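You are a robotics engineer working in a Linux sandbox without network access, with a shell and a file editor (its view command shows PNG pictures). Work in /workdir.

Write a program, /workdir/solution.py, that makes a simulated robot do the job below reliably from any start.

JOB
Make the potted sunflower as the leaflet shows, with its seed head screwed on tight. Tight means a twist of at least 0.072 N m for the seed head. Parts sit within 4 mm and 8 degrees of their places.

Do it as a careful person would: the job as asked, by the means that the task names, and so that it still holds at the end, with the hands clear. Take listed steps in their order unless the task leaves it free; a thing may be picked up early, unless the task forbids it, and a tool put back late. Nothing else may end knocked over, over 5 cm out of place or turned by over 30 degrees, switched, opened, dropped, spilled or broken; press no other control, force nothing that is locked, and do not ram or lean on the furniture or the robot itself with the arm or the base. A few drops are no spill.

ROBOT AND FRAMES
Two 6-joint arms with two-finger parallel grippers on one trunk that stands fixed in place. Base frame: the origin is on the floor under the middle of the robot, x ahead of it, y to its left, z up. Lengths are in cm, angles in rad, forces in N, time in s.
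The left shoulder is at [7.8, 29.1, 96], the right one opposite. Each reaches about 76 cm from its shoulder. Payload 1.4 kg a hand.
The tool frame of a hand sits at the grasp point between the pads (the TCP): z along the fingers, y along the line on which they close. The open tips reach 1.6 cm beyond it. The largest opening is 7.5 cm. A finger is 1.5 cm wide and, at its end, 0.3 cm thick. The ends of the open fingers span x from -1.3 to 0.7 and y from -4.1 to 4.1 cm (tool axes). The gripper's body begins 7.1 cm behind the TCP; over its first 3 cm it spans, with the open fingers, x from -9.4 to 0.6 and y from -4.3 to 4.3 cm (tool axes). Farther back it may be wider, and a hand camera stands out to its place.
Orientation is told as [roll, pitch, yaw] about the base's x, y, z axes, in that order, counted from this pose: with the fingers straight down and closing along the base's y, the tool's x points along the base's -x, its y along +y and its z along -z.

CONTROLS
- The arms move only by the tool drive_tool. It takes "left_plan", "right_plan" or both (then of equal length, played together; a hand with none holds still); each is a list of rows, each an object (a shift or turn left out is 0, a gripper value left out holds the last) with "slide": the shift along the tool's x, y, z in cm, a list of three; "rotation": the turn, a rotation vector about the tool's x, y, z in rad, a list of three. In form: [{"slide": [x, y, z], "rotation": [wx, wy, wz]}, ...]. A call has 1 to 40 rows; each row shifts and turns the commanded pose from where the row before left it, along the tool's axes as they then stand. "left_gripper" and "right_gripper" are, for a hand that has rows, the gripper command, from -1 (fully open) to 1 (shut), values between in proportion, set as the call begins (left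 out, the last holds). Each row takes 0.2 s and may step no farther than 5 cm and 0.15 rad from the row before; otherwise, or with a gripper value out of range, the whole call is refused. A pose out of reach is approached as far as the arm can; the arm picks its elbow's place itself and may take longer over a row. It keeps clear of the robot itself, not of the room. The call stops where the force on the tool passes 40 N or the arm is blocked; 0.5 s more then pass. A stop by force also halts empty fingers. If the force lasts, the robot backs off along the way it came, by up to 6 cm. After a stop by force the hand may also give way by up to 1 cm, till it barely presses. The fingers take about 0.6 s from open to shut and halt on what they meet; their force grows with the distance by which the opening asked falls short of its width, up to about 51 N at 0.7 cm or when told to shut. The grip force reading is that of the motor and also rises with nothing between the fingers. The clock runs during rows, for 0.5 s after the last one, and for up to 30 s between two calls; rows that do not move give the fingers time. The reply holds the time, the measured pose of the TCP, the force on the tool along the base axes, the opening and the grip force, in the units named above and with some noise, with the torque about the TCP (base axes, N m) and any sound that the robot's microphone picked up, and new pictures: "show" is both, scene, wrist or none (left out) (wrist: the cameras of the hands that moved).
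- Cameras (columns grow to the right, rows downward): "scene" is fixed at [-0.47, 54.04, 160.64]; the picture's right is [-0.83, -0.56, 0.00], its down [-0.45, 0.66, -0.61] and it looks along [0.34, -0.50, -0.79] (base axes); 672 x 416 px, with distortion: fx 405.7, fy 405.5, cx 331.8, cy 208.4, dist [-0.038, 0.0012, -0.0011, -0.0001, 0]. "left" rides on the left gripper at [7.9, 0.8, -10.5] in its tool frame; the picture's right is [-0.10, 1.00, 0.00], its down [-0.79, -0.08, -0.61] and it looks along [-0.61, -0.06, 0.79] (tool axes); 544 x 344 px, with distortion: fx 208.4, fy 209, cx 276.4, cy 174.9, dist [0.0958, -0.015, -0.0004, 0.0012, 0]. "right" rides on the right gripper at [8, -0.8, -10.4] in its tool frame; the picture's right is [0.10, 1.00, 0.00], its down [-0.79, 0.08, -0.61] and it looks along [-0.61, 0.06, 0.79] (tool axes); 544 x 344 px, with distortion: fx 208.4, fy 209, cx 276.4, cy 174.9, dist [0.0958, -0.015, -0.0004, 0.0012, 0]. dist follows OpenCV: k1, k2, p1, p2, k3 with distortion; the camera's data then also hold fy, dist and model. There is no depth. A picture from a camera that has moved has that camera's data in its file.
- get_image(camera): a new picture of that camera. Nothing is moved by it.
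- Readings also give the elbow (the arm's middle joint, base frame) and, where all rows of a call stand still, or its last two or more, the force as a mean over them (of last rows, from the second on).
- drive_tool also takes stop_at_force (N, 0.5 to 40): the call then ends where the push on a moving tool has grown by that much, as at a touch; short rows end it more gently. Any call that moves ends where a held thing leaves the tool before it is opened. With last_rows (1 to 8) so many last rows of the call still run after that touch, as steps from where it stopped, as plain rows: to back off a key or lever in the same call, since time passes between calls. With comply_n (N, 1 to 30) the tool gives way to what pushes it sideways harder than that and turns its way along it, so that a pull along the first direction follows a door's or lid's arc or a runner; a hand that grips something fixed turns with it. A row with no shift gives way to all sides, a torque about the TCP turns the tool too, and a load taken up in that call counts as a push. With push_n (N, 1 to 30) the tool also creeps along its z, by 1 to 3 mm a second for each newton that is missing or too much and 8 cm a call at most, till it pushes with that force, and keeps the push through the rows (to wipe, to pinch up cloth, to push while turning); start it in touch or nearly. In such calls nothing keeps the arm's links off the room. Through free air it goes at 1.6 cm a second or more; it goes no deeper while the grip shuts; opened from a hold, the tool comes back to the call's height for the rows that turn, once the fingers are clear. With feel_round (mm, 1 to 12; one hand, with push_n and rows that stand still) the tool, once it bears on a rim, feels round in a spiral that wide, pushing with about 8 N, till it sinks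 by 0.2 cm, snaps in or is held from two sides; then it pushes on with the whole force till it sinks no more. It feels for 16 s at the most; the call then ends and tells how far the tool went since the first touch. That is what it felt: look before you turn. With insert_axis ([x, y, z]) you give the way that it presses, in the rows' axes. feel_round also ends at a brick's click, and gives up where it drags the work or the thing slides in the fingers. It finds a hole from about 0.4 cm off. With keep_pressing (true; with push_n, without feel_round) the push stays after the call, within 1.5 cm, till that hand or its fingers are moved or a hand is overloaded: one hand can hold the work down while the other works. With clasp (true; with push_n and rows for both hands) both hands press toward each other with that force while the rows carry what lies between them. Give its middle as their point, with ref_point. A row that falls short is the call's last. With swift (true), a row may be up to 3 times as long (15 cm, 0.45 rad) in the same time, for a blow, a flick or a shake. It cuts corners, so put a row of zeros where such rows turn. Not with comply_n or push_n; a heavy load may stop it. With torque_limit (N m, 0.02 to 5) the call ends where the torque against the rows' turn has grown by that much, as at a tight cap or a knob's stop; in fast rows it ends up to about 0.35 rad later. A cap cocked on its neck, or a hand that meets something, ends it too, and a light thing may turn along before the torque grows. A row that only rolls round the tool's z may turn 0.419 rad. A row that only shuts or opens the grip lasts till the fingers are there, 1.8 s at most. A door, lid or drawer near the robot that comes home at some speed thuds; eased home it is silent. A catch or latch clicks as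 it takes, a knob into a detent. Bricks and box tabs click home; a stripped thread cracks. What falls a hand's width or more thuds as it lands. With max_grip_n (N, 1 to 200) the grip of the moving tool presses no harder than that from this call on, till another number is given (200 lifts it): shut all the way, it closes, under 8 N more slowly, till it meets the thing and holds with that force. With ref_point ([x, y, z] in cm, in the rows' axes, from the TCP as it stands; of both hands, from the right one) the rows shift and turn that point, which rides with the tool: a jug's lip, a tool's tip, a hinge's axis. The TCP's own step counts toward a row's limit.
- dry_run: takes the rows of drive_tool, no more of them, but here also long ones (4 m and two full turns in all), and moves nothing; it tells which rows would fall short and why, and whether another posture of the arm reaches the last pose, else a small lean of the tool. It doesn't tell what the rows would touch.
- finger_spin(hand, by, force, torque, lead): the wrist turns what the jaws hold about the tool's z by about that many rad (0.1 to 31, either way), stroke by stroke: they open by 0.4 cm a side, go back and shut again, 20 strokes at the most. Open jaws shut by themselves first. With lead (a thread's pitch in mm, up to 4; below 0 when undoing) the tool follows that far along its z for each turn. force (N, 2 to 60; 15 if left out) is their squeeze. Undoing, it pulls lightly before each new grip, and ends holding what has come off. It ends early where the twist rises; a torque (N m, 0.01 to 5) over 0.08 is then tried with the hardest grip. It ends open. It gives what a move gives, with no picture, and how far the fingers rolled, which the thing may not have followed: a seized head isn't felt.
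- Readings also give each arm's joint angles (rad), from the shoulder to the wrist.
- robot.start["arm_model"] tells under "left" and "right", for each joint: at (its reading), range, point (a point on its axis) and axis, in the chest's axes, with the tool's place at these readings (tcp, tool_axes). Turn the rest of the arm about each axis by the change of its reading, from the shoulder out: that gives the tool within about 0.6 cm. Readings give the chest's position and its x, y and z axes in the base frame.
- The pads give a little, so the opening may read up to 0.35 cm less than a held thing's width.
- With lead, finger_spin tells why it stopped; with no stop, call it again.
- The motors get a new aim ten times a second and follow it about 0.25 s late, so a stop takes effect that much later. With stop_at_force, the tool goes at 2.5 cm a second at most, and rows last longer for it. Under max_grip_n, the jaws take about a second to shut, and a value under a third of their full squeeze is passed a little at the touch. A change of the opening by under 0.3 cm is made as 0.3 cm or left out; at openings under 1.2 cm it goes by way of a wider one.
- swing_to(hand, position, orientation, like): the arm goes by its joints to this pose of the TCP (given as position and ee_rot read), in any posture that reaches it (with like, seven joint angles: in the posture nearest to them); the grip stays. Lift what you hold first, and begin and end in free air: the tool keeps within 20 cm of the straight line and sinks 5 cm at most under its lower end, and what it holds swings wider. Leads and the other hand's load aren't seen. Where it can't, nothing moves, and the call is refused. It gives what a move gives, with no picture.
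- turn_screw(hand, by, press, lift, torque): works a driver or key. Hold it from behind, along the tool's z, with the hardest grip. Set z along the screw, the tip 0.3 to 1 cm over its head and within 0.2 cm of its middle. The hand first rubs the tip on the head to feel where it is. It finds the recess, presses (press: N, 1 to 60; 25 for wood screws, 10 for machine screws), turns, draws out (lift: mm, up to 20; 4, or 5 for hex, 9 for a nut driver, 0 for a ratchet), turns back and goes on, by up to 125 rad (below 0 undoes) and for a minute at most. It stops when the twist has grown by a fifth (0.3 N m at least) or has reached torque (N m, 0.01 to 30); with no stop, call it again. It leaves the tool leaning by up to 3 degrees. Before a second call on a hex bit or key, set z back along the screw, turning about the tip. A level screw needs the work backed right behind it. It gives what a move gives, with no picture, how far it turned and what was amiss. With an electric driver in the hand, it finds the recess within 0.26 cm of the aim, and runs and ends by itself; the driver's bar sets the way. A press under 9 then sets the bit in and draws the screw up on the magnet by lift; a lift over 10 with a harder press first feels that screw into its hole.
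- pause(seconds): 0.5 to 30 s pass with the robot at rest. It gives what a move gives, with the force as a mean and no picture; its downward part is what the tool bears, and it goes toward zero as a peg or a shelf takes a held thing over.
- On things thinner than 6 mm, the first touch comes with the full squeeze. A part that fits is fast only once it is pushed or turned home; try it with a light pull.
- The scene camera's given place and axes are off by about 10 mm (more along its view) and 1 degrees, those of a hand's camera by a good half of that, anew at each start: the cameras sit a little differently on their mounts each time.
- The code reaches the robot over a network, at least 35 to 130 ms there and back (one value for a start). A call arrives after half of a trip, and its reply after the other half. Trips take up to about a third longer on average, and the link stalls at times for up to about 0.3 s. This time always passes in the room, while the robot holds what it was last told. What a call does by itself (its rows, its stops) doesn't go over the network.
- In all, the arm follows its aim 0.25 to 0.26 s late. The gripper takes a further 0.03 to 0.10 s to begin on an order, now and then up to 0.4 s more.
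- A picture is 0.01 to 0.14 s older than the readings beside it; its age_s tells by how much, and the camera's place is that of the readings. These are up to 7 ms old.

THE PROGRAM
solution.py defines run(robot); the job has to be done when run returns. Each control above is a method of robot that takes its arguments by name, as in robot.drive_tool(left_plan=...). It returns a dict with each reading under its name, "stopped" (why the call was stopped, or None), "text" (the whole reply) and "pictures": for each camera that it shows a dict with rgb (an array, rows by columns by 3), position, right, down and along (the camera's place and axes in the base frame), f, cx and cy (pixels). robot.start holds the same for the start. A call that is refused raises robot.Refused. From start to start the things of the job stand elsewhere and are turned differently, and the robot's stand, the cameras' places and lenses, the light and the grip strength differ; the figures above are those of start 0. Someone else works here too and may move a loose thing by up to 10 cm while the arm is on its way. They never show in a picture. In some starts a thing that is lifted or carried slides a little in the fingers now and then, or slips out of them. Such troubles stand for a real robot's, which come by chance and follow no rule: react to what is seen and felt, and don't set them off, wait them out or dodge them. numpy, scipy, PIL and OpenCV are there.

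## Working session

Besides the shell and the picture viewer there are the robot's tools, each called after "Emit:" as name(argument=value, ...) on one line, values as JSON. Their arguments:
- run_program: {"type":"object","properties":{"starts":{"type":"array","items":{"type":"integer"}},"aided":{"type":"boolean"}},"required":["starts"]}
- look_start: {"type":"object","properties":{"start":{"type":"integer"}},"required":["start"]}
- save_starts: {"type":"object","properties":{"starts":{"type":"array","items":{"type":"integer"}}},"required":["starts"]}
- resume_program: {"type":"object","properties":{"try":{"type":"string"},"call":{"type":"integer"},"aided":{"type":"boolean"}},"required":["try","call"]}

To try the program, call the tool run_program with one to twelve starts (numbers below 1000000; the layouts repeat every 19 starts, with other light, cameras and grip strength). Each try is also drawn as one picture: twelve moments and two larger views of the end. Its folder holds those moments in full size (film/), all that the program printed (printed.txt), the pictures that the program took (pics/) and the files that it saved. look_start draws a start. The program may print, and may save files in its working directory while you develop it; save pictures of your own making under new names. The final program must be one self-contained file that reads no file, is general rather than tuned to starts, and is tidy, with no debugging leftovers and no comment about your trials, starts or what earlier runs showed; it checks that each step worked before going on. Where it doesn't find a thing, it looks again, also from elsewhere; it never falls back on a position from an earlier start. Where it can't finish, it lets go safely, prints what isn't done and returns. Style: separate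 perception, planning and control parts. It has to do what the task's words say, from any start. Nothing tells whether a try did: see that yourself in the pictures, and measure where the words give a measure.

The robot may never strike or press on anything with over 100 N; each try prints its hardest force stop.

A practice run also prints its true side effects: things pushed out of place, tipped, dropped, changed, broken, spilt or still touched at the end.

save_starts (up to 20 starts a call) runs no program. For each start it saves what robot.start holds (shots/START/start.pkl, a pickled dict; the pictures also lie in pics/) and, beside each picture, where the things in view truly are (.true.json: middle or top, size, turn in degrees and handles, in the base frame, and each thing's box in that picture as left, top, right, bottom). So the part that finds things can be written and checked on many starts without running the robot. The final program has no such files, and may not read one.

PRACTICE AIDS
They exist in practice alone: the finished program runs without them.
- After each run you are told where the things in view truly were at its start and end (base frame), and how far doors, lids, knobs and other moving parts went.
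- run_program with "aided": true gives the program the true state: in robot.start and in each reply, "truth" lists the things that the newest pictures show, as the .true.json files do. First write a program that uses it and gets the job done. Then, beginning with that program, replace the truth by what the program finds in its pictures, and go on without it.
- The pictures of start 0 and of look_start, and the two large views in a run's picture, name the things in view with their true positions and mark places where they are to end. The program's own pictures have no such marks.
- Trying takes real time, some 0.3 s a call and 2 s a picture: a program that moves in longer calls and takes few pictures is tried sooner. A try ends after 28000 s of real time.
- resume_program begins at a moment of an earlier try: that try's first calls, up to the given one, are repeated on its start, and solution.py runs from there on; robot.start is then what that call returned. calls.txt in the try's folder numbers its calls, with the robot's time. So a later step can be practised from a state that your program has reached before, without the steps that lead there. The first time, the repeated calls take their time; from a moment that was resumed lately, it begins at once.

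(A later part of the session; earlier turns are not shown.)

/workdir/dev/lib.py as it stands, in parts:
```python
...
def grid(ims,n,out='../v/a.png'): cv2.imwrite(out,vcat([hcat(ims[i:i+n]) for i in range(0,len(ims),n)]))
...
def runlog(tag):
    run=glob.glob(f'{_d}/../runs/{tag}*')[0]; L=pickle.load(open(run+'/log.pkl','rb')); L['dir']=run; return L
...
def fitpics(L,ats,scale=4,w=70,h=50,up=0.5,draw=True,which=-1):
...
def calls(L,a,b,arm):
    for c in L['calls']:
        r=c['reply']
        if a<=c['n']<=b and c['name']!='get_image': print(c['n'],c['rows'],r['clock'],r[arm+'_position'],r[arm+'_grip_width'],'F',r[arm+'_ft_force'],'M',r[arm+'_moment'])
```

```bash
cd /workdir/dev; cat shim.py lib.py t.py build.py x1.py; ls /workdir/runs
```

```text
# ---------------------------------------------------------------- development shim (not in the final file)
import pickle as _pk, traceback as _tb, base64 as _b64, zlib as _zl, time as _time
np.set_printoptions(precision=2, suppress=True, linewidth=170)
_LOG = {"views": [], "fits": [], "calls": [], "ckpt": {}}
_NAMES = {'plaster-filled flower pot': POT, 'sunflower stem': STEM, 'leaf pair': LEAVES, 'calyx': CALYX,
          'large petal ring': LARGE_RING, 'small petal ring': SMALL_RING, 'seed head': SEED_HEAD}
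_KINDS = {k: v for k, v in globals().items() if isinstance(v, Kind)}
_KNAME = {v: k for k, v in _KINDS.items()}
class _Proxy:
    def __init__(s, robot, n=0): s._r = robot; s.start = robot.start; s.Refused = robot.Refused; s.n = n; s.truth = {}; s.last = robot.start
    def __getattr__(s, name):
        f = getattr(s._r, name)
        def g(*a, **k):
            r = f(*a, **k); s.n += 1; s.last = r
            tr = r.get("truth")
            if tr:
                for t in (tr["things"] if isinstance(tr, dict) else tr): s.truth[t["name"]] = dict(t, call=s.n)
            _LOG["calls"].append(dict(n=s.n, name=name, args={x: y for x, y in k.items() if "plan" not in x}, rows=max([len(y) for x, y in k.items() if "plan" in x] + [0]),
                aims={a.name: a.aim.copy() for a in _JOB[0].body.arms},
                reply={x: y for x, y in r.items() if x not in ("pictures", "arm_model")}))
            if r.get("stopped") or "out of reach" in r["text"]: print("  !", s.n, r.get("stopped"), [l[:150] for l in r["text"].split("\n") if "reach" in l])
            for l in r["text"].split("\n"):
                if "sound" in l.lower() or "heard" in l.lower(): print("  ~", s.n, l[:150])
            return r
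        return g
_JOB = [None]
def _cal(a): return dict(offsets=a.offsets.copy(), mount=a.mount.copy(), grip=a.grip.copy(), q=a.q.copy(), opening=a.opening, way=a.way.copy(), drift=a.drift.copy(), stand=a.stand.copy())
_look = Body.look
def _look2(self, arm):
    v = _look(self, arm); v.n = self.robot.n
    p = self.robot.last["pictures"][arm.name]
    _LOG["views"].append(dict(n=v.n, arm=arm.name, pic={k: x for k, x in p.items() if k != "rgb"}, arms={a.name: _cal(a) for a in self.arms},
                              truth={k: dict(t) for k, t in self.robot.truth.items()},
                              held={a.name: (_KNAME[h[0]], h[1]) for a, h in _JOB[0].scene.held.items()}))
    return v
Body.look = _look2
_mt = measure_together
def measure_together(things, cameras, reaches, riders=()):
    r = _mt(things, cameras, reaches, riders)
    d = lambda T: {_KNAME.get(x, x.name): (y.pose.copy(), y.covariance.copy(), y.support) for x, y in T.items()}
    nm = lambda x: _KNAME[x] if isinstance(x, Kind) else x.n
    _LOG["fits"].append(dict(things=d(things), views=[v.n for v in cameras], slack=list(cameras.values()), reaches=reaches, riders=[(nm(a), nm(b)) for a, b in riders],
                             found=d(r[0]), cameras=[v.camera for v in cameras], cams=list(r[1].values()), at=_JOB[0].body.robot.n))
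    return r
class _P(_pk.Pickler):
    def persistent_id(s, o):
        if isinstance(o, Kind): return _KNAME[o]
        if isinstance(o, _Proxy): return "robot"
        if isinstance(o, type) and o.__name__ in globals() and globals()[o.__name__] is o and o.__module__ == Kind.__module__: return "cls:" + o.__name__
def _dump(job):
    import io; f = io.BytesIO(); _P(f, 2).dump(job); return f.getvalue()
def _load(data, robot):
    import io
    class U(_pk.Unpickler):
        def persistent_load(s, i): return robot if i == "robot" else globals()[i[4:] if i.startswith("cls:") else i]
    return U(io.BytesIO(data)).load()
def run(robot):
    if _RESUME:
        first, n, data = _RESUME; robot = _Proxy(robot, n); job = _load(_zl.decompress(_b64.b64decode(data)), robot)
    else:
        first = 0; robot = _Proxy(robot); job = Job(robot)
        _LOG["start"] = {k: ({c: {x: y for x, y in p.items() if x != "rgb"} for c, p in v.items()} if k == "pictures" else v) for k, v in robot.start.items()}
    _JOB[0] = job
    try:
        for i, step in enumerate(job.steps()):
            if i < first: continue
            _LOG["ckpt"][i] = (robot.n, _dump(job))
            if i >= _STOP: break
            t = _time.process_time(); step()
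            print("step", i, "done: call", robot.n, "clock", [c["reply"]["clock"] for c in _LOG["calls"] if "clock" in c["reply"]][-1:], "cpu %.0f" % (_time.process_time() - t))
        _extra(job)
    except Exception:
        print("".join(_tb.format_exc().splitlines(True)[-9:]))
    _LOG["ckpt"]["end"] = (robot.n, _dump(job))
    _pk.dump(_LOG, open("log.pkl", "wb"))
def _extra(job): pass
import os,pickle,glob,json,time
from scipy.optimize import least_squares
_d=os.path.dirname(os.path.abspath(__file__))
for _f in sorted(glob.glob(_d+'/p[0-9]_*.py')):
    if 'tmp' not in _f: exec(compile(open(_f).read(),_f,'exec'))
np.set_printoptions(precision=3,suppress=True,linewidth=170)
def load(path):
    S,L=pickle.load(open(path,'rb')); A={n:Arm(S,n) for n in ('left','right')}; V=[]
    for l in L:
        a=A[l['arm']]; a.q=l['q']; a.opening=l['opening']; v=View(l['pic'],a); v.log=l; V.append(v)
    return S,A,V
def show(view,items=(),scale=2,crop=None,gamma=0.75):
    "items: (pixels,colour)"
    im=(255*np.clip(view.rgb[...,::-1],0,1)**gamma).astype(np.uint8)
    x0,y0,x1,y1=crop or (0,0,im.shape[1],im.shape[0]); x0=max(int(x0),0); y0=max(int(y0),0)
    im=im[y0:int(y1),x0:int(x1)]
    if im.size==0: return np.zeros((10,10,3),np.uint8)
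    im=cv2.resize(im,None,fx=scale,fy=scale,interpolation=cv2.INTER_CUBIC)
    for px,c in items:
        for p in px:
            if np.all(np.abs(p)<5000): cv2.circle(im,tuple(np.int32(((p-[x0,y0]+0.5)*scale-0.5)*8)),8,c,-1,cv2.LINE_AA,3)
    return im[::-1,::-1].copy()
def hcat(ims):
    H=max(i.shape[0] for i in ims); return np.hstack([cv2.copyMakeBorder(i,0,H-i.shape[0],0,3,0) for i in ims])
def vcat(ims):
    W=max(i.shape[1] for i in ims); return np.vstack([cv2.copyMakeBorder(i,0,3,0,W-i.shape[1],0) for i in ims])
def grid(ims,n,out='../v/a.png'): cv2.imwrite(out,vcat([hcat(ims[i:i+n]) for i in range(0,len(ims),n)]))
def nudged_own(P,x): return P@frame(turn(x[3:6]),x[:3])
def hulldist(view,placement,pieces,px):
    "signed pixel distance of points to the union"
    best=np.full(len(px),1e9)
    for piece in pieces:
        p=view.pixels(apply(placement,piece)); loc=apply(placement,piece); fl=loc[:,:2]/loc[:,2:]
        o=cv2.convexHull(np.float32(fl*200),returnPoints=False)[:,0]; h=fl[o]*200; s=np.roll(h,-1,0)-h; n=unit(s)@[[0,-1],[1,0]]
        best=np.minimum(best,(px@n.T-np.sum(h*n,1)).max(1))
    return best
def undist(view,px):
    K=np.array([[view.focal[0],0,view.centre[0]],[0,view.focal[1],view.centre[1]],[0,0,1]])
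    return cv2.undistortPoints(px[:,None].astype(float),K,view.distortion)[:,0]*200
NAMES={'plaster-filled flower pot':POT,'sunflower stem':STEM,'leaf pair':LEAVES,'calyx':CALYX,'large petal ring':LARGE_RING,'small petal ring':SMALL_RING,'seed head':SEED_HEAD}
def truth(n):
    T={}
    for f in glob.glob(f'{_d}/../shots/{n%19}/pics/*.true.json'):
        for t in json.load(open(f))['things']: T[t['name']]=t
    return T
class FakeRobot:
    def __init__(s,n): s.start=pickle.load(open(f'{_d}/../shots/{n}/start.pkl','rb'))
def world(n):
    b=Body(FakeRobot(n)); sc=Scene(); T=truth(n)
    for name,k in NAMES.items():
        t=T[name]; sc.seen[k]=Sighting(upright([*t['centre'][:2],max(t['foot_top_z'][0],t['centre'][2]-t['size'][2]/2)],np.radians(t['yaw'])),np.eye(6))
    sc.boards=[upright([*T[k]['centre'][:2],75],np.radians(T[k]['yaw'])) for k in ('petal board','stem board')]
    sc.keep_off_leaflet()
    for a in b.arms: a.q=a.home=station(a,*HOME); a.opening=0
    return b,sc,Planner(b,sc)
def hpr(P):
    z=P[:3,2]; h=heading_of(z); p=np.arccos(-z[2]); R=hand_frame(0.,h,p)[:3,:3].T@P[:3,:3]; return np.round([h,p,np.arctan2(R[1,0],R[0,0])],2)
def runlog(tag):
    run=glob.glob(f'{_d}/../runs/{tag}*')[0]; L=pickle.load(open(run+'/log.pkl','rb')); L['dir']=run; return L
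_S0=None
def arms_of(cal,start):
    A={}
    for n,c in cal.items():
        a=Arm(start,n); a.__dict__.update({k:np.copy(x) if isinstance(x,np.ndarray) else x for k,x in c.items()}); A[n]=a
    return A
def startof(L):
    if 'start' in L: return L['start']
    n=L['dir'].split('start')[-1]
    for r in sorted(glob.glob(f'{_d}/../runs/*_start{n}/log.pkl'))[::-1]:
        M=pickle.load(open(r,'rb'))
        if isinstance(M,dict) and 'start' in M: L['start']=M['start']; return M['start']
def getview(L,n,cal=None):
    e=[v for v in L['views'] if v['n']==n][0]; A=arms_of(e['arms'],startof(L))
    if cal:
        for k,a in A.items(): a.offsets,a.mount,a.grip,a.stand=cal[k]['offsets'],cal[k]['mount'],cal[k]['grip'],cal[k].get('stand',np.eye(4))
    a=A[e['arm']]; o=A['left' if e['arm']=='right' else 'right']
    F=sorted([f for f in glob.glob(L['dir']+'/pics/*.png') if 'scene' not in f],key=lambda f:int(os.path.basename(f).split('_')[0]))
    f=F[len(F)-len(L['views'])+[v['n'] for v in L['views']].index(n)]; assert e['arm'] in f
    v=View(dict(e['pic'],rgb=cv2.imread(f)[...,::-1]),a); v.n=n; v.log=e; v.other=o
    v.hide(a.grip,fingers(a.opening)+[PALM]); v.hide(inverse(v.camera)@o.pose,fingers(o.opening)+HAND_BODY); return v
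KINDS={k:v for k,v in list(globals().items()) if isinstance(v,Kind)}
def fitpics(L,ats,scale=4,w=70,h=50,up=0.5,draw=True,which=-1):
    ims=[]
    for f in [f for f in L['fits'] if f['at'] in ats]:
        for n,cam in zip(f['views'],f['cams']):
            v=getview(L,n); it=[]
            for (k,(P,C,s)),col in zip(f['found'].items(),((255,255,0),(255,0,255),(0,0,255),(0,255,255),(255,0,0),(255,255,255),(0,255,0))):
                for c in KINDS[k].contours: it.append((v.outline(inverse(cam)@P,c.pieces)[1],col))
            c=v.pixels(apply(inverse(cam)@list(f['found'].values())[which][0],up*UP)); ims.append(show(v,it if draw else [],scale,(c[0]-w,c[1]-h,c[0]+w,c[1]+h)))
    return ims
def fitlist(L,a=0,b=1e9,last=2):
    for f in L['fits']:
        if a<=f['at']<=b:
            F=list(f['found'].items()); F=[x for i,x in enumerate(F) if x[0]=='STEM' or i>=len(F)-last+1]
            print(f['at'],*['%s %s %s %.2f'%(k[:5],P[:3,3].round(2),P[:2,2].round(3),s) for k,(P,C,s) in F],*[(c-d)[:3,3].round(2) for c,d in zip(f['cams'],f['cameras'])])
def calls(L,a,b,arm):
    for c in L['calls']:
        r=c['reply']
        if a<=c['n']<=b and c['name']!='get_image': print(c['n'],c['rows'],r['clock'],r[arm+'_position'],r[arm+'_grip_width'],'F',r[arm+'_ft_force'],'M',r[arm+'_moment'])
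from lib import *
import sys
L=runlog('017_start0')
def tr(L,a,b,arm):
    q0=None
    for c in L['calls']:
        r=c['reply']
        if a<=c['n']<=b and c['name']!='get_image':
            q=np.array(r[arm+'_joint angles'])[Chain.JOINTS]; 
            if q0 is None: q0=q; p0=np.array(r[arm+'_position'])
            print(c['n'],c['rows'],'q',np.round((q-q0)*1000).astype(int),'aim-q',np.round((c['aims'][arm]-q)*1000).astype(int),np.round(np.array(r[arm+'_position'])-p0,2))
        for f in L['fits']:
            if f['at']==c['n'] and a<=c['n']<=b:
                F=list(f['found'].values()); print('     seen',apply(inverse(f['found']['STEM'][0]),F[-1][0][:3,3]).round(2))
L=runlog('017_start1'); tr(L,89,131,'right'); fitlist(L,79,177)
for tag in ('017_start0','017_start1','017_start2','017_start4'):
    L=runlog(tag); print(tag)
    for f in L['fits']:
        if 'STEM' in f['found'] and ('POT_HOLE' in f['found'] or ('POT' in f['found'] and len(f['found'])==2)):
            T=[v for v in L['views'] if v['n']==f['views'][-1]][0]['truth']; P=f['found'].get('POT_HOLE',f['found'].get('POT'))[0]
            w=lambda a:round(float(wrap(a,90)),0)
            print('  ',f['at'],'pot yaw err',w(np.degrees(yaw_of(P))-T['plaster-filled flower pot']['yaw']),'stem yaw err',w(np.degrees(yaw_of(f['found']['STEM'][0]))-T['sunflower stem']['yaw']),'true mismatch',w(T['sunflower stem']['yaw']-T['plaster-filled flower pot']['yaw']),T['sunflower stem']['foot_top_z'],T['sunflower stem']['tilt'],f['found']['STEM'][0][2,3].round(2))
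"""build.py [final] [stop=N] [resume=RUN:STEP[:FIRST]] [extra=file]"""
import sys,glob,pickle,base64,zlib,os
d=os.path.dirname(os.path.abspath(__file__))
o=dict(a.split('=') if '=' in a else (a,1) for a in sys.argv[1:])
s='\n\n'.join(open(f).read().rstrip('\n')+'\n' for f in sorted(glob.glob(d+'/p[0-9]_*.py')))
if 'final' not in o:
    s+=open(d+'/shim.py').read()+'_STOP=%s\n'%o.get('stop',99); r=None
    if 'resume' in o:
        run,step,*first=o['resume'].split(':'); run=glob.glob(d+'/../runs/'+run+'*')[0]
        n,data=pickle.load(open(run+'/log.pkl','rb'))['ckpt'][int(step) if step!='end' else step]
        r=(int(first[0] if first else step),n,base64.b64encode(zlib.compress(data)).decode()); print('resume try',os.path.basename(run),'call',n)
    s+='_RESUME=%r\n'%(r,)
    if 'extra' in o: s+=open(d+'/'+o['extra']).read()
compile(s,'solution.py','exec'); open(d+'/../solution.py','w').write(s); print(s.count('\n'),'lines')
def _extra(job):
    b=job.body; arm=next(iter(job.scene.held)); o=b.other(arm)
    b.slide(arm,shifted(arm.pose,3.5*UP),0.5); job.sight()
    P=arm.pose; c=job.carried(arm)[:3,3]; to=unit((o.camera_at(o.q)[:3,3]-c)*[1,1,0])
    for a in (0.35,0.6):
        G=turned_about(P,c,turn(np.cross(to,UP)*a))
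        print(arm.solve(G)[1])
        b.slide(arm,G,0.5); b.look(o); print(job.body.robot.n, o.camera_at(o.q)[:3,3]-job.carried(arm)[:3,3])
002_start2
003_start2
004_start2
005_start7
006_start0
008_start1
008_start10
008_start11
008_start13
008_start4
008_start7
009_start1
010_start1
011_start1
011_start4
012_start0
012_start7
013_start0
013_start7
014_start0
015_start0
015_start14
015_start6
015_start9
016_start0
016_start7
017_start0
017_start1
017_start2
017_start4
018_start0
019_start0
019_start1
019_start2
019_start3
019_start4
019_start5
```

```bash
cd /workdir/runs; for k in 0 1 2 3 4 5; do echo "=== $k"; cut -c1-170 019_start$k/printed.txt | head -70; done
```

```text
=== 0
step 0 done: call 15 clock [16.5] cpu 5
spot [39.3   1.37 75.  ]
step 1 done: call 22 clock [58.9] cpu 0
step 2 done: call 28 clock [80.5] cpu 0
take stem right 4.4 0.9
  pick [-1.52  0.08  0.08]
  pick [0.14 0.08 0.11]
line 42 [-2.09 -0.84] 1.74 [-0.02  0.03  0.01]
line 45 [-0.97 -0.52] 2.19 [-0.03  0.02  0.  ]
line 48 [-1.   -0.47] 2.2 [-0.02  0.03  0.  ]
line 51 [-1.   -0.42] 2.18 [-0.03  0.04 -0.  ]
line 54 [-1.   -0.44] 2.13 [-0.01  0.03  0.  ]
line 57 [-1.   -0.51] 2.14 [-0.02  0.04  0.01]
line 60 [-0.99 -0.54] 2.14 [-0.02  0.04  0.01]
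line 63 [-1.05 -0.49] 2.12 [-0.02  0.04  0.01]
line 66 [-1.06 -0.6 ] 2.11 [-0.03  0.04  0.  ]
  ! 67 stopped in row 4 (right hand): the arm was blocked; the commanded pose is now the measured one []
line 69 [-1.02 -0.7 ] 2.14 [-0.03  0.04  0.01]
line 72 [-1.09 -0.59] 2.11 [-0.02  0.05 -0.01]
line 75 [-0.97 -0.54] 2.15 [-0.02  0.04 -0.01]
line 78 [-0.96 -0.55] 2.16 [-0.03  0.03  0.  ]
line 81 [-0.92 -0.53] 2.16 [-0.02  0.03  0.01]
  File "solution.py", line 1500, in run
    t = _time.process_time(); step()
                              ~~~~^^
  File "solution.py", line 1372, in plant_stem
    self.line_up(arm, POT, SOIL_HEIGHT, 0.15)
    ~~~~~~~~~~~~^^^^^^^^^^^^^^^^^^^^^^^^^^^^^
  File "solution.py", line 1345, in line_up
    raise Trouble("the part could not be lined up")
<run_path>.Trouble: the part could not be lined up

=== 1
step 0 done: call 15 clock [16.6] cpu 5
spot [42.42  4.84 75.  ]
step 1 done: call 22 clock [56.1] cpu 0
step 2 done: call 28 clock [78.1] cpu 0
take stem right 4.3 0.9
  pick [-1.5  -0.04  0.07]
  pick [-0.43 -0.07 -0.21]
  pick [-0.13  0.11 -0.1 ]
line 44 [ 0.46 -0.18] 2.52 [-0.01 -0.03 -0.  ]
line 47 [-0.07 -0.13] 1.17 [-0.01  0.    0.01]
line 50 [-0.05 -0.08] 0.84 [-0.01 -0.    0.01]
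stem 0.0 [0.08 0.06 7.05] [0.01 0.01] [-0.2 -0.1  0.5]
check stem [0. 0. 0.] 80.7 [0.01 0.01] [0.9  0.94]
step 3 done: call 62 clock [129.7] cpu 2
take leaf pair right 3.0 0.6
  pick [-0.21  0.17 -1.65]
  pick [ 0.    0.16 -0.1 ]
line 76 [-0.56 -0.32] 2.48 [ 0.   -0.01  0.  ]
line 79 [0.01 0.23] 0.46 [ 0.01 -0.02  0.  ]
line 85 [0.13 0.13] 0.45 [ 0.01 -0.02  0.  ]
line 89 [0.05 0.06] 0.49 [ 0.01 -0.02  0.  ]
dip 19.6 [ 0.03  0.02 19.17] [-0.01 -0.  ] [-0.6 -2.  -0.9]
line 95 [-0.05 -0.07] 0.48 [ 0.03 -0.04 -0.  ]
line 98 [0.07 0.09] 0.55 [ 0.01 -0.02 -0.  ]
line 106 [ 0.06 -0.01] 0.58 [ 0.01 -0.02 -0.  ]
line 116 [ 0.05 -0.04] 0.61 [ 0.02 -0.02 -0.  ]
line 123 [ 0.03 -0.01] 0.62 [ 0.02 -0.01 -0.  ]
dip 14.5 [-0.01  0.02 14.3 ] [-0.01 -0.01] [ 0.7 -0.4  0. ]
line 129 [-0.03  0.03] 0.28 [ 0.02 -0.    0.  ]
dip 14.5 [-0.02 -0.03 14.55] [-0.   -0.01] [0.3 0.4 0.3]
line 135 [-0.08 -0.01] 0.21 [0.02 0.   0.  ]
line 138 [-0.1   0.05] 0.55 [0.03 0.   0.  ]
line 146 [-0.05 -0.03] 0.56 [0.02 0.01 0.  ]
line 153 [-0.04  0.  ] 0.57 [0.02 0.01 0.  ]
dip 14.5 [-0.01 -0.06 14.26] [ 0.   -0.01] [-0.8 -0.3  1.1]
line 159 [-0.02  0.05] -0.01 [0.03 0.02 0.  ]
line 162 [-0.22  0.15] 0.42 [ 0.02 -0.01 -0.  ]
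line 172 [-0.14  0.14] 0.49 [ 0.01 -0.01 -0.  ]
line 177 [-0.07  0.03] 0.55 [ 0.01 -0.02 -0.  ]
line 186 [0.03 0.06] 0.57 [ 0.   -0.02 -0.  ]
line 192 [-0.03  0.08] 0.62 [ 0.   -0.01 -0.  ]
line 199 [-0.01  0.03] 0.68 [ 0.   -0.01 -0.  ]
dip 14.5 [ 0.01 -0.05 14.34] [ 0.01 -0.  ] [-1.4 -1.1 -1.2]
line 205 [-0.14 -0.07] 0.21 [ 0.   -0.02 -0.  ]
line 208 [-0.15 -0.08] 0.3 [-0.01 -0.01 -0.  ]
line 218 [0.02 0.04] 0.27 [-0.   -0.02 -0.  ]
dip 14.5 [-0.02  0.12 14.76] [0. 0.] [-1.3  0.3  0.7]
line 224 [ 0.2  -0.03] 0.79 [-0.01 -0.02 -0.  ]
line 234 [0.11 0.  ] 0.87 [-0.   -0.01 -0.  ]
line 244 [ 0.07 -0.02] 0.99 [ 0.   -0.01 -0.  ]
line 251 [ 0.06 -0.05] 1.03 [-0.   -0.01 -0.  ]
line 255 [-0.02  0.02] 1.04 [ 0. -0. -0.]
dip 14.5 [-0.1  -0.06 14.65] [0.01 0.  ] [-0.3 -1.3  0.6]
line 261 [-0.1   0.17] 0.52 [ 0.  0. -0.]
line 269 [ 0.04 -0.01] 0.56 [-0.   -0.01  0.  ]
dip 14.5 [ 0.09  0.01 14.44] [0.01 0.  ] [-0.9 -1.3 -0.5]
line 275 [-0.   -0.23] 0.27 [-0.01 -0.01  0.  ]
line 278 [-0.01 -0.22] 0.39 [-0.01 -0.01  0.  ]
line 282 [ 0.04 -0.05] 0.34 [ 0.   -0.01  0.  ]
line 285 [-0.04  0.03] 0.37 [ 0.01 -0.01 -0.  ]
dip 14.5 [-0.04  0.04 14.2 ] [ 0.01 -0.  ] [-0.7  0.   0.1]
check leaf pair [-0.04 -0.07  8.84] 80.59 [ 0.01 -0.  ] [0.81 0.84 0.87]
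step 4 done: call 297 clock [354.0] cpu 10
take calyx left 2.8 0.5
  pick [-0.64 -0.32 -1.65]
  pick [ 0.14  0.06 -0.19]
    arm = self.bring(kind, (0.5, 0.6, 0.7))
  File "solution.py", line 1402, in bring
    arm = self.take(kind, pitches, points, np.arange(0, 6.28, 0.15))
  File "solution.py", line 1289, in take
=== 2
step 0 done: call 15 clock [17.4] cpu 5
spot [34.   -5.65 75.  ]
step 1 done: call 22 clock [56.3] cpu 0
step 2 done: call 28 clock [77.5] cpu 0
take stem right 4.3 0.9
  File "solution.py", line 1259, in pick
    self.go_to(arm, shifted(pose @ grip, 4.5 * backing))
    ~~~~~~~~~~^^^^^^^^^^^^^^^^^^^^^^^^^^^^^^^^^^^^^^^^^^
  File "solution.py", line 1182, in go_to
    self.go(arm, q[0] if room[0] > -1 else None)
    ~~~~~~~^^^^^^^^^^^^^^^^^^^^^^^^^^^^^^^^^^^^^
  File "solution.py", line 1176, in go
    raise Trouble(f"the {arm.name} arm has no room where it is needed")
<run_path>.Trouble: the right arm has no room where it is needed

=== 3
step 0 done: call 15 clock [16.2] cpu 5
spot [40.24 -0.57 75.  ]
step 1 done: call 22 clock [54.4] cpu 0
step 2 done: call 28 clock [77.9] cpu 0
take stem right 4.6 0.9
  pick [-2.   -0.03  0.17]
  pick [ 0.3  -0.14 -0.1 ]
  pick [-0.13 -0.13  0.23]
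line 44 [1.71 1.04] 0.67 [ 0.01 -0.01  0.  ]
line 47 [0.02 0.15] 1.66 [ 0.   -0.    0.01]
line 50 [0.04 0.35] 0.69 [ 0.   -0.01  0.01]
line 53 [ 0.11 -0.01] 0.78 [-0.01 -0.01  0.01]
stem 0.0 [-0.7   0.41  7.69] [ 0.01 -0.02] [-2.1 -3.   4.7]
stem 0.12 [-0.7   0.2   7.55] [0.04 0.  ] [-5.2 -4.3  4.9]
stem -0.24 [-0.81  0.32  7.39] [0.05 0.02] [-4.8 -5.9  4.9]
check stem [ 0.  0. -0.] 79.88 [0.06 0.05] [0.19 0.  ]
step 3 done: call 71 clock [138.1] cpu 2
take leaf pair right 4.2 0.7
  pick [-0.22 -0.04 -1.65]
  pick [-0.07 -0.06 -0.03]
line 85 [ 0.22 -0.03] 0.98 [-0.06  0.05 -0.  ]
line 88 [ 0.16 -0.09] 0.78 [-0.01 -0.    0.  ]
line 96 [0.07 0.08] 0.88 [-0. -0.  0.]
dip 19.6 [ 0.16 -0.07 18.81] [0.06 0.05] [-1.6 -1.9 -1. ]
line 102 [0.87 0.96] 0.56 [ 0.   -0.04  0.  ]
line 105 [ 0.09 -0.19] 1.48 [-0.  0. -0.]
line 108 [-0.2  -0.02] 0.7 [ 0.   -0.01  0.  ]
line 118 [ 0.01 -0.02] 0.71 [-0.01 -0.03  0.  ]
dip 14.5 [ 0.06  0.58 13.7 ] [0.05 0.12] [-0.6 -0.6 -0.1]
check leaf pair [-0.03  0.13  9.69] 80.6 [0.05 0.11] [0.12 0.01 0.04]
step 4 done: call 130 clock [217.9] cpu 3
take calyx left 4.0 0.7
  pick [-0.18  0.14 -1.69]
  pick [-0.17  0.16  0.15]
line 144 [ 0.1  -0.36] 1.29 [-0.12 -0.    0.  ]
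line 147 [ 0.02 -0.09] 0.68 [-0.01 -0.01  0.  ]
line 156 [-0.13  0.02] 0.77 [ 0.   -0.01  0.  ]
line 166 [-0.07 -0.17] 0.65 [-0.01 -0.02  0.  ]
line 169 [-0.05 -0.1 ] 0.7 [-0.   -0.02  0.  ]
line 174 [-0.11 -0.05] 0.78 [ 0.   -0.02  0.  ]
line 184 [-0.09  0.04] 0.86 [ 0.01 -0.03  0.  ]
line 193 [-0.1 -0.1] 0.87 [ 0.01 -0.03  0.  ]
line 202 [-0.05 -0.07] 0.84 [ 0.02 -0.04  0.  ]
line 212 [-0.1  -0.03] 0.91 [ 0.02 -0.04  0.  ]
line 222 [-0.03  0.04] 0.81 [ 0.03 -0.04  0.  ]
dip 19.6 [-0.21 -0.15 18.86] [-0.01  0.09] [0.  0.6 0.7]
check calyx [-0.11  0.04 16.04] 80.6 [-0.01  0.09] [0.   0.   0.02 0.01]
  ~ 234 heard: thud, thud
step 5 done: call 234 clock [338.7] cpu 4
take large petal ring left 3.9 0.5
  pick [-0.34  0.03 -1.53]
  pick [-0.45  0.01 -0.41]
  pick [-0.47  0.02 -0.41]
  pick [-0.47  0.02 -0.41]
  pick [-0.47  0.01 -0.42]
  pick [-0.45  0.   -0.41]
  pick [-0.44 -0.01 -0.39]
    arm = self.bring(kind, (0.5, 0.6, 0.7))
  File "solution.py", line 1402, in bring
    arm = self.take(kind, pitches, points, np.arange(0, 6.28, 0.15))
  File "solution.py", line 1289, in take
    self.pick(arm, kind, grip)
    ~~~~~~~~~^^^^^^^^^^^^^^^^^
  File "solution.py", line 1269, in pick
    raise Trouble(f"the fingers could not be brought round the {kind.name}")
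<run_path>.Trouble: the fingers could not be brought round the large petal ring

=== 4
step 0 done: call 16 clock [19.7] cpu 5
step 1 done: call 16 clock [19.7] cpu 0
step 2 done: call 22 clock [46.7] cpu 0
take stem right 4.4 0.9
  pick [-1.66  0.17  0.07]
  pick [0.07 0.09 0.13]
line 36 [-0.01  0.28] 1.7 [ 0.01 -0.02  0.01]
line 39 [-0.29 -0.11] 0.88 [-0.03  0.01  0.  ]
line 45 [-0.03 -0.09] 0.72 [-0.03 -0.    0.  ]
stem 0.0 [ 0.26 -0.05  8.01] [ 0.01 -0.04] [-2.6 -1.9  5.6]
stem 0.12 [ 0.13 -0.    6.96] [ 0.02 -0.04] [ 0.2  0.9 -0.5]
check stem [0. 0. 0.] 80.74 [ 0.01 -0.01] [0.96 0.91]
step 3 done: call 60 clock [105.0] cpu 2
take leaf pair left 2.9 0.7
  pick [-0.32 -0.15 -1.67]
  pick [-0.25  0.18 -0.02]
line 75 [-0.28  0.39] 2.28 [ 0.04 -0.01 -0.  ]
line 78 [ 0.32 -0.11] 0.83 [ 0.02 -0.02 -0.  ]
line 83 [0.09 0.04] 0.96 [ 0.03 -0.01 -0.  ]
dip 19.6 [ 0.03  0.04 18.88] [ 0.01 -0.01] [-0.6 -0.1  0.3]
line 89 [ 0.14 -0.  ] 0.75 [-0.01 -0.06 -0.  ]
line 92 [ 0.03 -0.22] 0.74 [ 0.01 -0.   -0.  ]
line 96 [ 0.05 -0.06] 0.81 [ 0.01 -0.01 -0.  ]
line 100 [ 0. -0.] 0.94 [0.01 0.01 0.  ]
dip 14.5 [ 0.01 -0.   13.5 ] [-0.   -0.01] [-0.9  0.8 -0.4]
check leaf pair [-0.03  0.01  8.68] 80.6 [-0.01 -0.  ] [0.95 0.78 0.8 ]
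step 4 done: call 112 clock [180.4] cpu 3
take calyx left 3.9 0.6
  pick [-0.15 -0.02 -1.62]
  pick [-0.36 -0.07  0.05]
  pick [-0.01  0.02 -0.  ]
line 128 [ 0.02 -0.19] 1.96 [0.03 0.   0.  ]
line 131 [ 0.1  -0.01] 0.92 [-0.   -0.01 -0.  ]
line 135 [0.02 0.02] 0.95 [0. 0. 0.]
dip 19.6 [ 0.04 -0.04 19.05] [ 0.   -0.02] [-0.8  1.1  0.3]
check calyx [ 0.05 -0.03 14.66] 80.6 [ 0.01 -0.01] [0.86 0.72 0.78 0.74]
step 5 done: call 147 clock [239.6] cpu 2
take large petal ring left 4.0 0.7
  pick [-0.06  0.14 -1.71]
  pick [-0.11  0.23 -0.33]
  pick [-0.12  0.21 -0.32]
  pick [-0.1   0.13 -0.38]
  pick [-0.08  0.09 -0.42]
  pick [-0.09  0.08 -0.42]
  pick [-0.09  0.09 -0.43]
    arm = self.bring(kind, (0.5, 0.6, 0.7))
  File "solution.py", line 1402, in bring
    arm = self.take(kind, pitches, points, np.arange(0, 6.28, 0.15))
  File "solution.py", line 1289, in take
    self.pick(arm, kind, grip)
    ~~~~~~~~~^^^^^^^^^^^^^^^^^
  File "solution.py", line 1269, in pick
    raise Trouble(f"the fingers could not be brought round the {kind.name}")
<run_path>.Trouble: the fingers could not be brought round the large petal ring

=== 5
step 0 done: call 15 clock [16.8] cpu 5
spot [39.   -2.08 75.  ]
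step 1 done: call 22 clock [54.1] cpu 0
step 2 done: call 28 clock [76.0] cpu 0
take stem right 4.2 0.9
  pick [-1.75  0.15  0.12]
  pick [-0.4  -0.1  -0.11]
  pick [-0.07  0.05  0.01]
line 44 [ 0.33 -0.1 ] 2.2 [ 0.01 -0.01 -0.01]
line 47 [-0.26 -0.12] 1.16 [ 0.    0.01 -0.01]
line 50 [-0.22 -0.  ] 0.51 [ 0.01 -0.01 -0.  ]
line 56 [-0.12 -0.1 ] 0.49 [ 0.01 -0.01 -0.01]
stem 0.0 [0.19 0.11 8.17] [0.01 0.02] [-2.4 -2.1  5.2]
stem 0.12 [0.22 0.11 8.18] [0.04 0.03] [-1.9 -1.8  5.2]
stem -0.24 [ 0.03 -0.    8.08] [0.04 0.03] [-2.2 -1.8  4.4]
stem 0.4 [0.19 0.13 7.58] [0.04 0.02] [-1.7  0.9  2.6]
stem -0.56 [ 0.01 -0.04  7.6 ] [0.07 0.03] [-1.2 -1.7  0.5]
Traceback (most recent call last):
  File "solution.py", line 1500, in run
    t = _time.process_time(); step()
                              ~~~~^^
  File "solution.py", line 1382, in plant_stem
    raise Trouble("the stem would not go into the pot")
<run_path>.Trouble: the stem would not go into the pot
```

```bash
cd /workdir/dev; cat > t.py <<'E'
from lib import *
L=runlog('019_start0')
for v in L['views']:
    if 14<v['n']<50:
        T=v['truth']; p=T['plaster-filled flower pot']; s=T['sunflower stem']
        print(v['n'],v['arm'],p['centre'],p['yaw'],p.get('tilt'),p['call'],'|',s['centre'],s['yaw'],s.get('tilt'))
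for f in L['fits']:
    if 14<f['at']<46: print(f['at'],[(k,P[:3,3].round(2),round(s,2)) for k,(P,C,s) in f['found'].items()])
grid(fitpics(L,[42,45],2,130,85,up=5),2)
E
python3 t.py
```

```text
15 right [53.8, 5.6, 79.4] 78.0 0 15 | [49.2, -27.7, 85.6] -81.0 0
24 left [40.1, 1.2, 79.9] 106.0 79 24 | [49.2, -27.7, 85.6] -81.0 0
27 right [40.1, 1.2, 79.9] 106.0 79 27 | [49.2, -27.7, 85.6] -81.0 0
31 right [40.1, 1.2, 79.9] 106.0 79 31 | [49.2, -27.7, 85.6] -81.0 0
33 right [40.1, 1.2, 79.9] 106.0 79 33 | [49.2, -27.7, 85.6] -81.0 0
35 right [40.1, 1.2, 79.9] 106.0 79 35 | [49.2, -27.7, 85.6] -81.0 0
37 right [40.1, 1.2, 79.9] 106.0 79 37 | [49.3, -27.6, 85.6] -81.0 0
41 left [40.1, 1.2, 79.9] 106.0 79 41 | [41.1, 1.2, 94.6] -3.0 2
42 right [40.1, 1.2, 79.9] 106.0 79 42 | [41.1, 1.2, 94.6] -3.0 2
44 left [40.1, 1.2, 79.9] 106.0 79 44 | [40.1, 0.9, 95.0] -3.0 2
45 right [40.1, 1.2, 79.9] 106.0 79 45 | [40.1, 0.9, 95.0] -3.0 2
47 left [40.1, 1.2, 79.9] 106.0 79 47 | [39.9, 0.9, 95.0] -3.0 2
48 right [40.1, 1.2, 79.9] 106.0 79 48 | [39.9, 0.9, 95.0] -3.0 2
15 [('POT', array([54.35,  5.37, 74.7 ]), np.float64(0.93))]
15 [('POT', array([60.36,  5.13, 74.97]), np.float64(0.06))]
15 [('STEM', array([ 49.37, -27.93,  75.74]), np.float64(0.93))]
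15 [('STEM', array([ 51.88, -29.4 ,  75.81]), np.float64(0.27))]
15 [('STEM', array([ 46.99, -62.14,  75.83]), np.float64(0.2))]
15 [('LEAVES', array([ 41.67, -31.64,  75.7 ]), np.float64(0.89))]
15 [('LEAVES', array([46.45, 31.84, 76.38]), np.float64(0.11))]
15 [('LEAVES', array([59.75, 41.94, 74.88]), np.float64(0.34))]
15 [('CALYX', array([46.43, 27.85, 75.65]), np.float64(0.89))]
15 [('CALYX', array([ 42.85, -35.91,  75.88]), np.float64(0.2))]
15 [('CALYX', array([ 40.24, -28.45,  75.97]), np.float64(0.26))]
15 [('LARGE_RING', array([34.07, 37.56, 75.46]), np.float64(0.8))]
15 [('SMALL_RING', array([ 42.83, -15.15,  75.58]), np.float64(0.89))]
15 [('SEED_HEAD', array([33.84, 19.72, 75.43]), np.float64(0.98))]
15 [('SEED_HEAD', array([67.92, 12.8 , 76.47]), np.float64(0.39))]
15 [('SEED_HEAD', array([67.93, 56.01, 76.03]), np.float64(0.18))]
28 [('POT', array([40.24,  0.94, 73.26]), np.float64(0.2))]
28 [('POT_HOLE', array([40.22,  0.93, 73.18]), np.float64(0.0))]
28 [('POT_HOLE', array([40.3 ,  0.87, 73.15]), np.float64(0.0))]
28 [('POT_HOLE', array([40.3 ,  0.87, 73.15]), np.float64(0.0))]
28 [('POT_HOLE', array([40.24,  0.9 , 73.2 ]), np.float64(0.0))]
31 [('STEM', array([ 49.41, -28.  ,  75.59]), np.float64(0.93))]
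33 [('STEM', array([ 49.22, -27.89,  75.57]), np.float64(0.87))]
35 [('STEM', array([ 49.09, -27.86,  75.69]), np.float64(0.82))]
37 [('STEM', array([ 49.18, -27.86,  75.67]), np.float64(0.76))]
42 [('POT_HOLE', array([40.19,  0.91, 75.  ]), np.float64(0.0)), ('STEM', array([42.28,  1.75, 85.14]), np.float64(0.73))]
45 [('POT_HOLE', array([40.19,  0.91, 75.  ]), np.float64(0.0)), ('STEM', array([41.16,  1.44, 85.59]), np.float64(0.77))]
```

View /workdir/runs/019_start0/film.png

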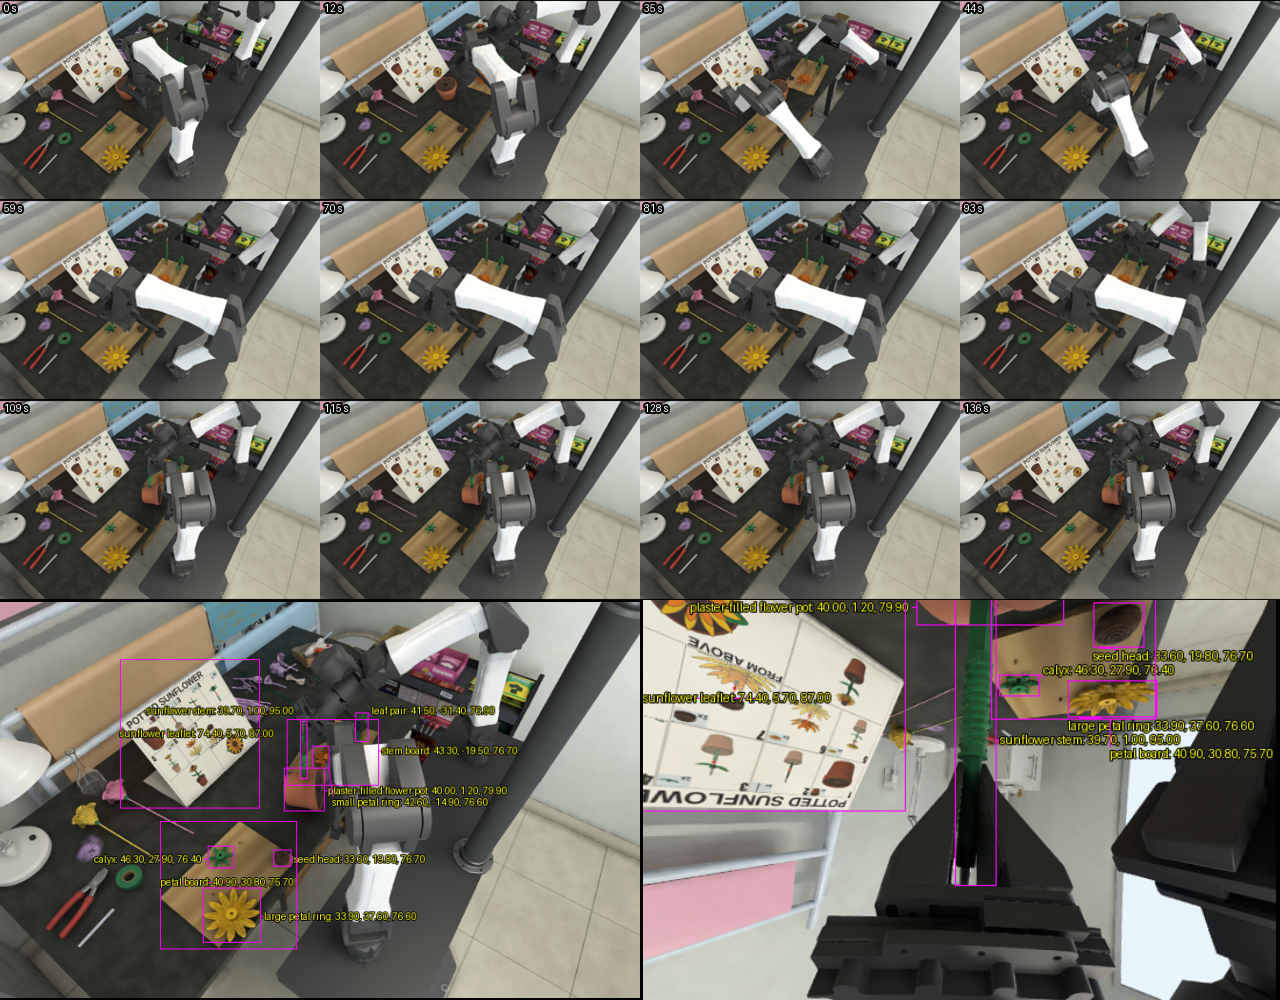

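```bash
cd /workdir/dev; cat > t.py <<'E'
from lib import *
for tag in ('015_start0','015_start14','015_start6','015_start9','016_start0','016_start7','017_start0','017_start1','017_start2','017_start4','019_start0','019_start1','019_start2','019_start3','019_start5'):
    L=runlog(tag)
    V=[v for v in L['views'] if v['n']>12]
    f=lambda v:(v['truth']['plaster-filled flower pot']['centre'],v['truth']['plaster-filled flower pot']['yaw'],v['truth']['plaster-filled flower pot'].get('tilt'))
    sp=[l for l in open(L['dir']+'/printed.txt') if l.startswith('spot')]
    try: print(tag,f(V[0]),f([v for v in V if v['n']>20][1]),sp)
    except Exception as e: print(tag,'-',e)
for tag in ('017_start0','019_start0','019_start3'):
    L=runlog(tag); print(tag)
    for arm in ('left','right'): calls(L,16,22,arm)
E
python3 t.py
```

```text
015_start0 ([53.8, 5.6, 79.4], 78.0, 0) ([53.8, 5.6, 79.4], 78.0, 0) []
015_start14 ([53.8, 1.4, 79.4], 87.0, 0) ([53.8, 1.4, 79.4], 87.0, 0) []
015_start6 ([47.5, 1.5, 79.4], -90.0, 0) ([47.5, 1.5, 79.4], -90.0, 0) []
015_start9 ([49.2, 4.6, 79.4], 92.0, 0) ([49.2, 4.6, 79.4], 92.0, 0) []
016_start0 ([53.8, 5.6, 79.4], 78.0, 0) ([40.5, 1.8, 79.4], 78.0, 0) []
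016_start7 ([61.1, 2.6, 79.4], -83.0, 0) ([45.1, -0.6, 79.4], -70.0, 0) []
017_start0 ([53.8, 5.6, 79.4], 78.0, 0) ([40.2, 1.8, 79.4], 79.0, 0) []
017_start1 ([55.5, 7.5, 79.4], 14.0, 0) ([43.9, 4.3, 79.4], 17.0, 0) []
017_start2 ([42.7, -10.3, 79.4], -105.0, 0) ([40.5, -7.8, 79.4], -104.0, 0) []
017_start4 ([38.2, 4.3, 79.4], -103.0, 0) ([38.2, 4.3, 79.4], -103.0, 0) []
019_start0 ([53.8, 5.6, 79.4], 78.0, 0) ([40.1, 1.2, 79.9], 106.0, 79) ['spot [39.3   1.37 75.  ]\n']
019_start1 ([55.5, 7.5, 79.4], 14.0, 0) ([43.8, 4.3, 79.4], 17.0, 0) ['spot [42.42  4.84 75.  ]\n']
019_start2 ([42.7, -10.3, 79.4], -105.0, 0) ([38.1, -10.1, 79.4], -129.0, 0) ['spot [34.   -5.65 75.  ]\n']
019_start3 ([50.0, -3.7, 79.4], 121.0, 0) ([42.4, 0.2, 80.0], 87.0, 78) ['spot [40.24 -0.57 75.  ]\n']
019_start5 ([43.0, -4.0, 79.4], 20.0, 0) ([39.7, -2.4, 79.4], 21.0, 0) ['spot [39.   -2.08 75.  ]\n']
017_start0
16 25 26.6 [59.19, 12.76, 78.63] 0.0 F [-1.9, 0.9, 0.0] M [0.01, 0.01, 0.01]
17 36 34.5 [59.26, 12.68, 78.7] 0.0 F [-1.2, 0.0, 0.7] M [0.01, 0.05, 0.0]
18 13 37.7 [59.98, 8.34, 77.97] 0.0 F [-2.7, 5.4, 2.3] M [-0.13, 0.06, -0.15]
19 28 44.0 [46.23, 4.77, 78.02] 0.0 F [4.8, 5.2, -0.8] M [-0.19, 0.2, -0.22]
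20 10 46.6 [44.12, 9.06, 80.56] 0.0 F [0.4, -0.1, -1.0] M [0.0, -0.01, 0.03]
21 23 51.8 [27.33, 30.26, 101.69] 0.0 F [-0.9, -0.2, -1.2] M [-0.03, -0.05, 0.0]
22 24 57.2 [27.31, 30.28, 101.73] 0.0 F [0.3, -0.1, 0.0] M [-0.01, -0.05, 0.0]
16 25 26.6 [33.29, -37.04, 99.11] 0.0 F [1.2, -0.4, 1.0] M [0.01, -0.03, -0.03]
17 36 34.5 [59.88, -2.22, 77.97] 0.0 F [-2.6, -1.2, 1.4] M [-0.01, 0.01, 0.0]
18 13 37.7 [61.15, 2.72, 77.4] 0.0 F [-2.9, -4.1, 1.9] M [0.05, -0.03, 0.07]
19 28 44.0 [46.8, -1.66, 76.68] 0.0 F [4.1, -4.3, -0.2] M [0.13, 0.16, 0.18]
20 10 46.6 [45.23, -6.17, 79.55] 0.0 F [1.1, 0.3, -1.4] M [0.03, 0.01, -0.05]
21 23 51.8 [45.18, -6.2, 79.56] 0.0 F [1.7, 0.5, -1.7] M [0.0, 0.0, -0.04]
22 24 57.2 [27.08, -29.91, 101.93] 0.0 F [-0.4, 0.6, -1.0] M [-0.02, -0.03, -0.04]
019_start0
16 25 26.9 [59.2, 12.6, 78.77] 0.0 F [-1.9, 0.9, 0.0] M [0.01, 0.01, 0.01]
17 36 35.0 [59.27, 12.49, 78.82] 0.0 F [-2.6, 0.0, 0.6] M [0.06, 0.01, 0.0]
18 13 38.2 [58.98, 7.44, 78.26] 0.0 F [-4.8, 6.7, 3.8] M [-0.14, 0.21, -0.71]
19 28 44.5 [47.31, 1.52, 83.92] 0.0 F [-0.9, 3.0, 10.1] M [0.32, 0.33, -0.04]
20 13 47.9 [44.11, 8.76, 80.49] 0.0 F [0.2, -0.2, -0.9] M [0.0, -0.01, 0.03]
21 24 53.3 [26.62, 32.85, 102.28] 0.0 F [-0.7, -0.4, -1.2] M [-0.03, -0.05, 0.0]
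22 25 58.9 [26.6, 32.85, 102.35] 0.0 F [-0.6, -0.7, -2.0] M [-0.01, -0.01, 0.05]
16 25 26.9 [33.24, -37.0, 99.04] 0.0 F [1.2, -0.4, 1.0] M [0.01, -0.03, -0.03]
17 36 35.0 [59.89, -2.27, 77.83] 0.0 F [-2.5, -1.1, 1.3] M [-0.01, 0.01, 0.0]
18 13 38.2 [59.81, 2.29, 77.32] 0.0 F [-5.6, -10.7, 4.5] M [0.31, 0.24, 1.16]
19 28 44.5 [46.42, -1.7, 76.51] 0.0 F [3.3, -5.4, -1.3] M [0.21, 0.06, 0.22]
20 13 47.9 [44.95, -6.18, 79.62] 0.0 F [1.1, 0.3, -1.3] M [0.02, 0.02, -0.04]
21 24 53.3 [44.94, -6.22, 79.63] 0.0 F [1.5, 1.2, -0.6] M [0.03, -0.02, -0.03]
22 25 58.9 [26.81, -33.11, 102.35] 0.0 F [0.3, 0.0, -1.2] M [0.01, -0.03, -0.01]
019_start3
16 28 26.8 [54.52, 2.96, 81.0] 0.0 F [-2.0, 1.0, 0.5] M [0.01, -0.02, -0.01]
17 25 32.4 [54.52, 2.88, 81.08] 0.0 F [-1.1, 0.5, 1.6] M [0.03, -0.02, 0.03]
18 13 35.5 [55.73, -1.77, 80.58] 0.0 F [-1.6, 4.0, 2.2] M [-0.22, 0.03, -0.15]
19 20 40.1 [48.6, 1.58, 82.41] 0.0 F [4.4, 6.4, 2.3] M [-0.02, 0.01, 0.06]
20 12 43.1 [44.91, 5.91, 82.69] 0.0 F [1.6, -0.4, -1.3] M [-0.02, -0.04, 0.04]
21 25 48.6 [26.68, 32.98, 102.14] 0.0 F [0.1, -1.5, -0.8] M [0.0, -0.03, 0.05]
22 25 54.4 [26.67, 33.0, 102.23] 0.0 F [-0.1, -0.7, -0.8] M [0.0, -0.03, -0.01]
16 28 26.8 [33.35, -37.25, 99.19] 0.0 F [2.4, 0.5, 0.2] M [-0.03, -0.05, -0.01]
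17 25 32.4 [55.35, -10.93, 78.33] 0.0 F [-1.0, -0.7, 1.6] M [-0.02, -0.02, 0.06]
18 13 35.5 [56.58, -6.68, 77.76] 0.0 F [-0.7, -5.9, 1.7] M [0.17, 0.06, 0.16]
19 20 40.1 [49.16, -1.32, 82.76] 0.0 F [0.4, -4.0, 8.2] M [-0.16, 0.11, 0.0]
20 12 43.1 [45.73, -8.12, 80.13] 0.0 F [1.4, 1.0, -1.6] M [-0.01, -0.02, -0.04]
21 25 48.6 [45.63, -8.17, 80.21] 0.0 F [0.6, 1.7, -0.7] M [0.01, 0.01, -0.03]
22 25 54.4 [26.48, -33.05, 102.32] 0.0 F [0.5, 0.3, -0.9] M [0.01, -0.04, -0.01]
```

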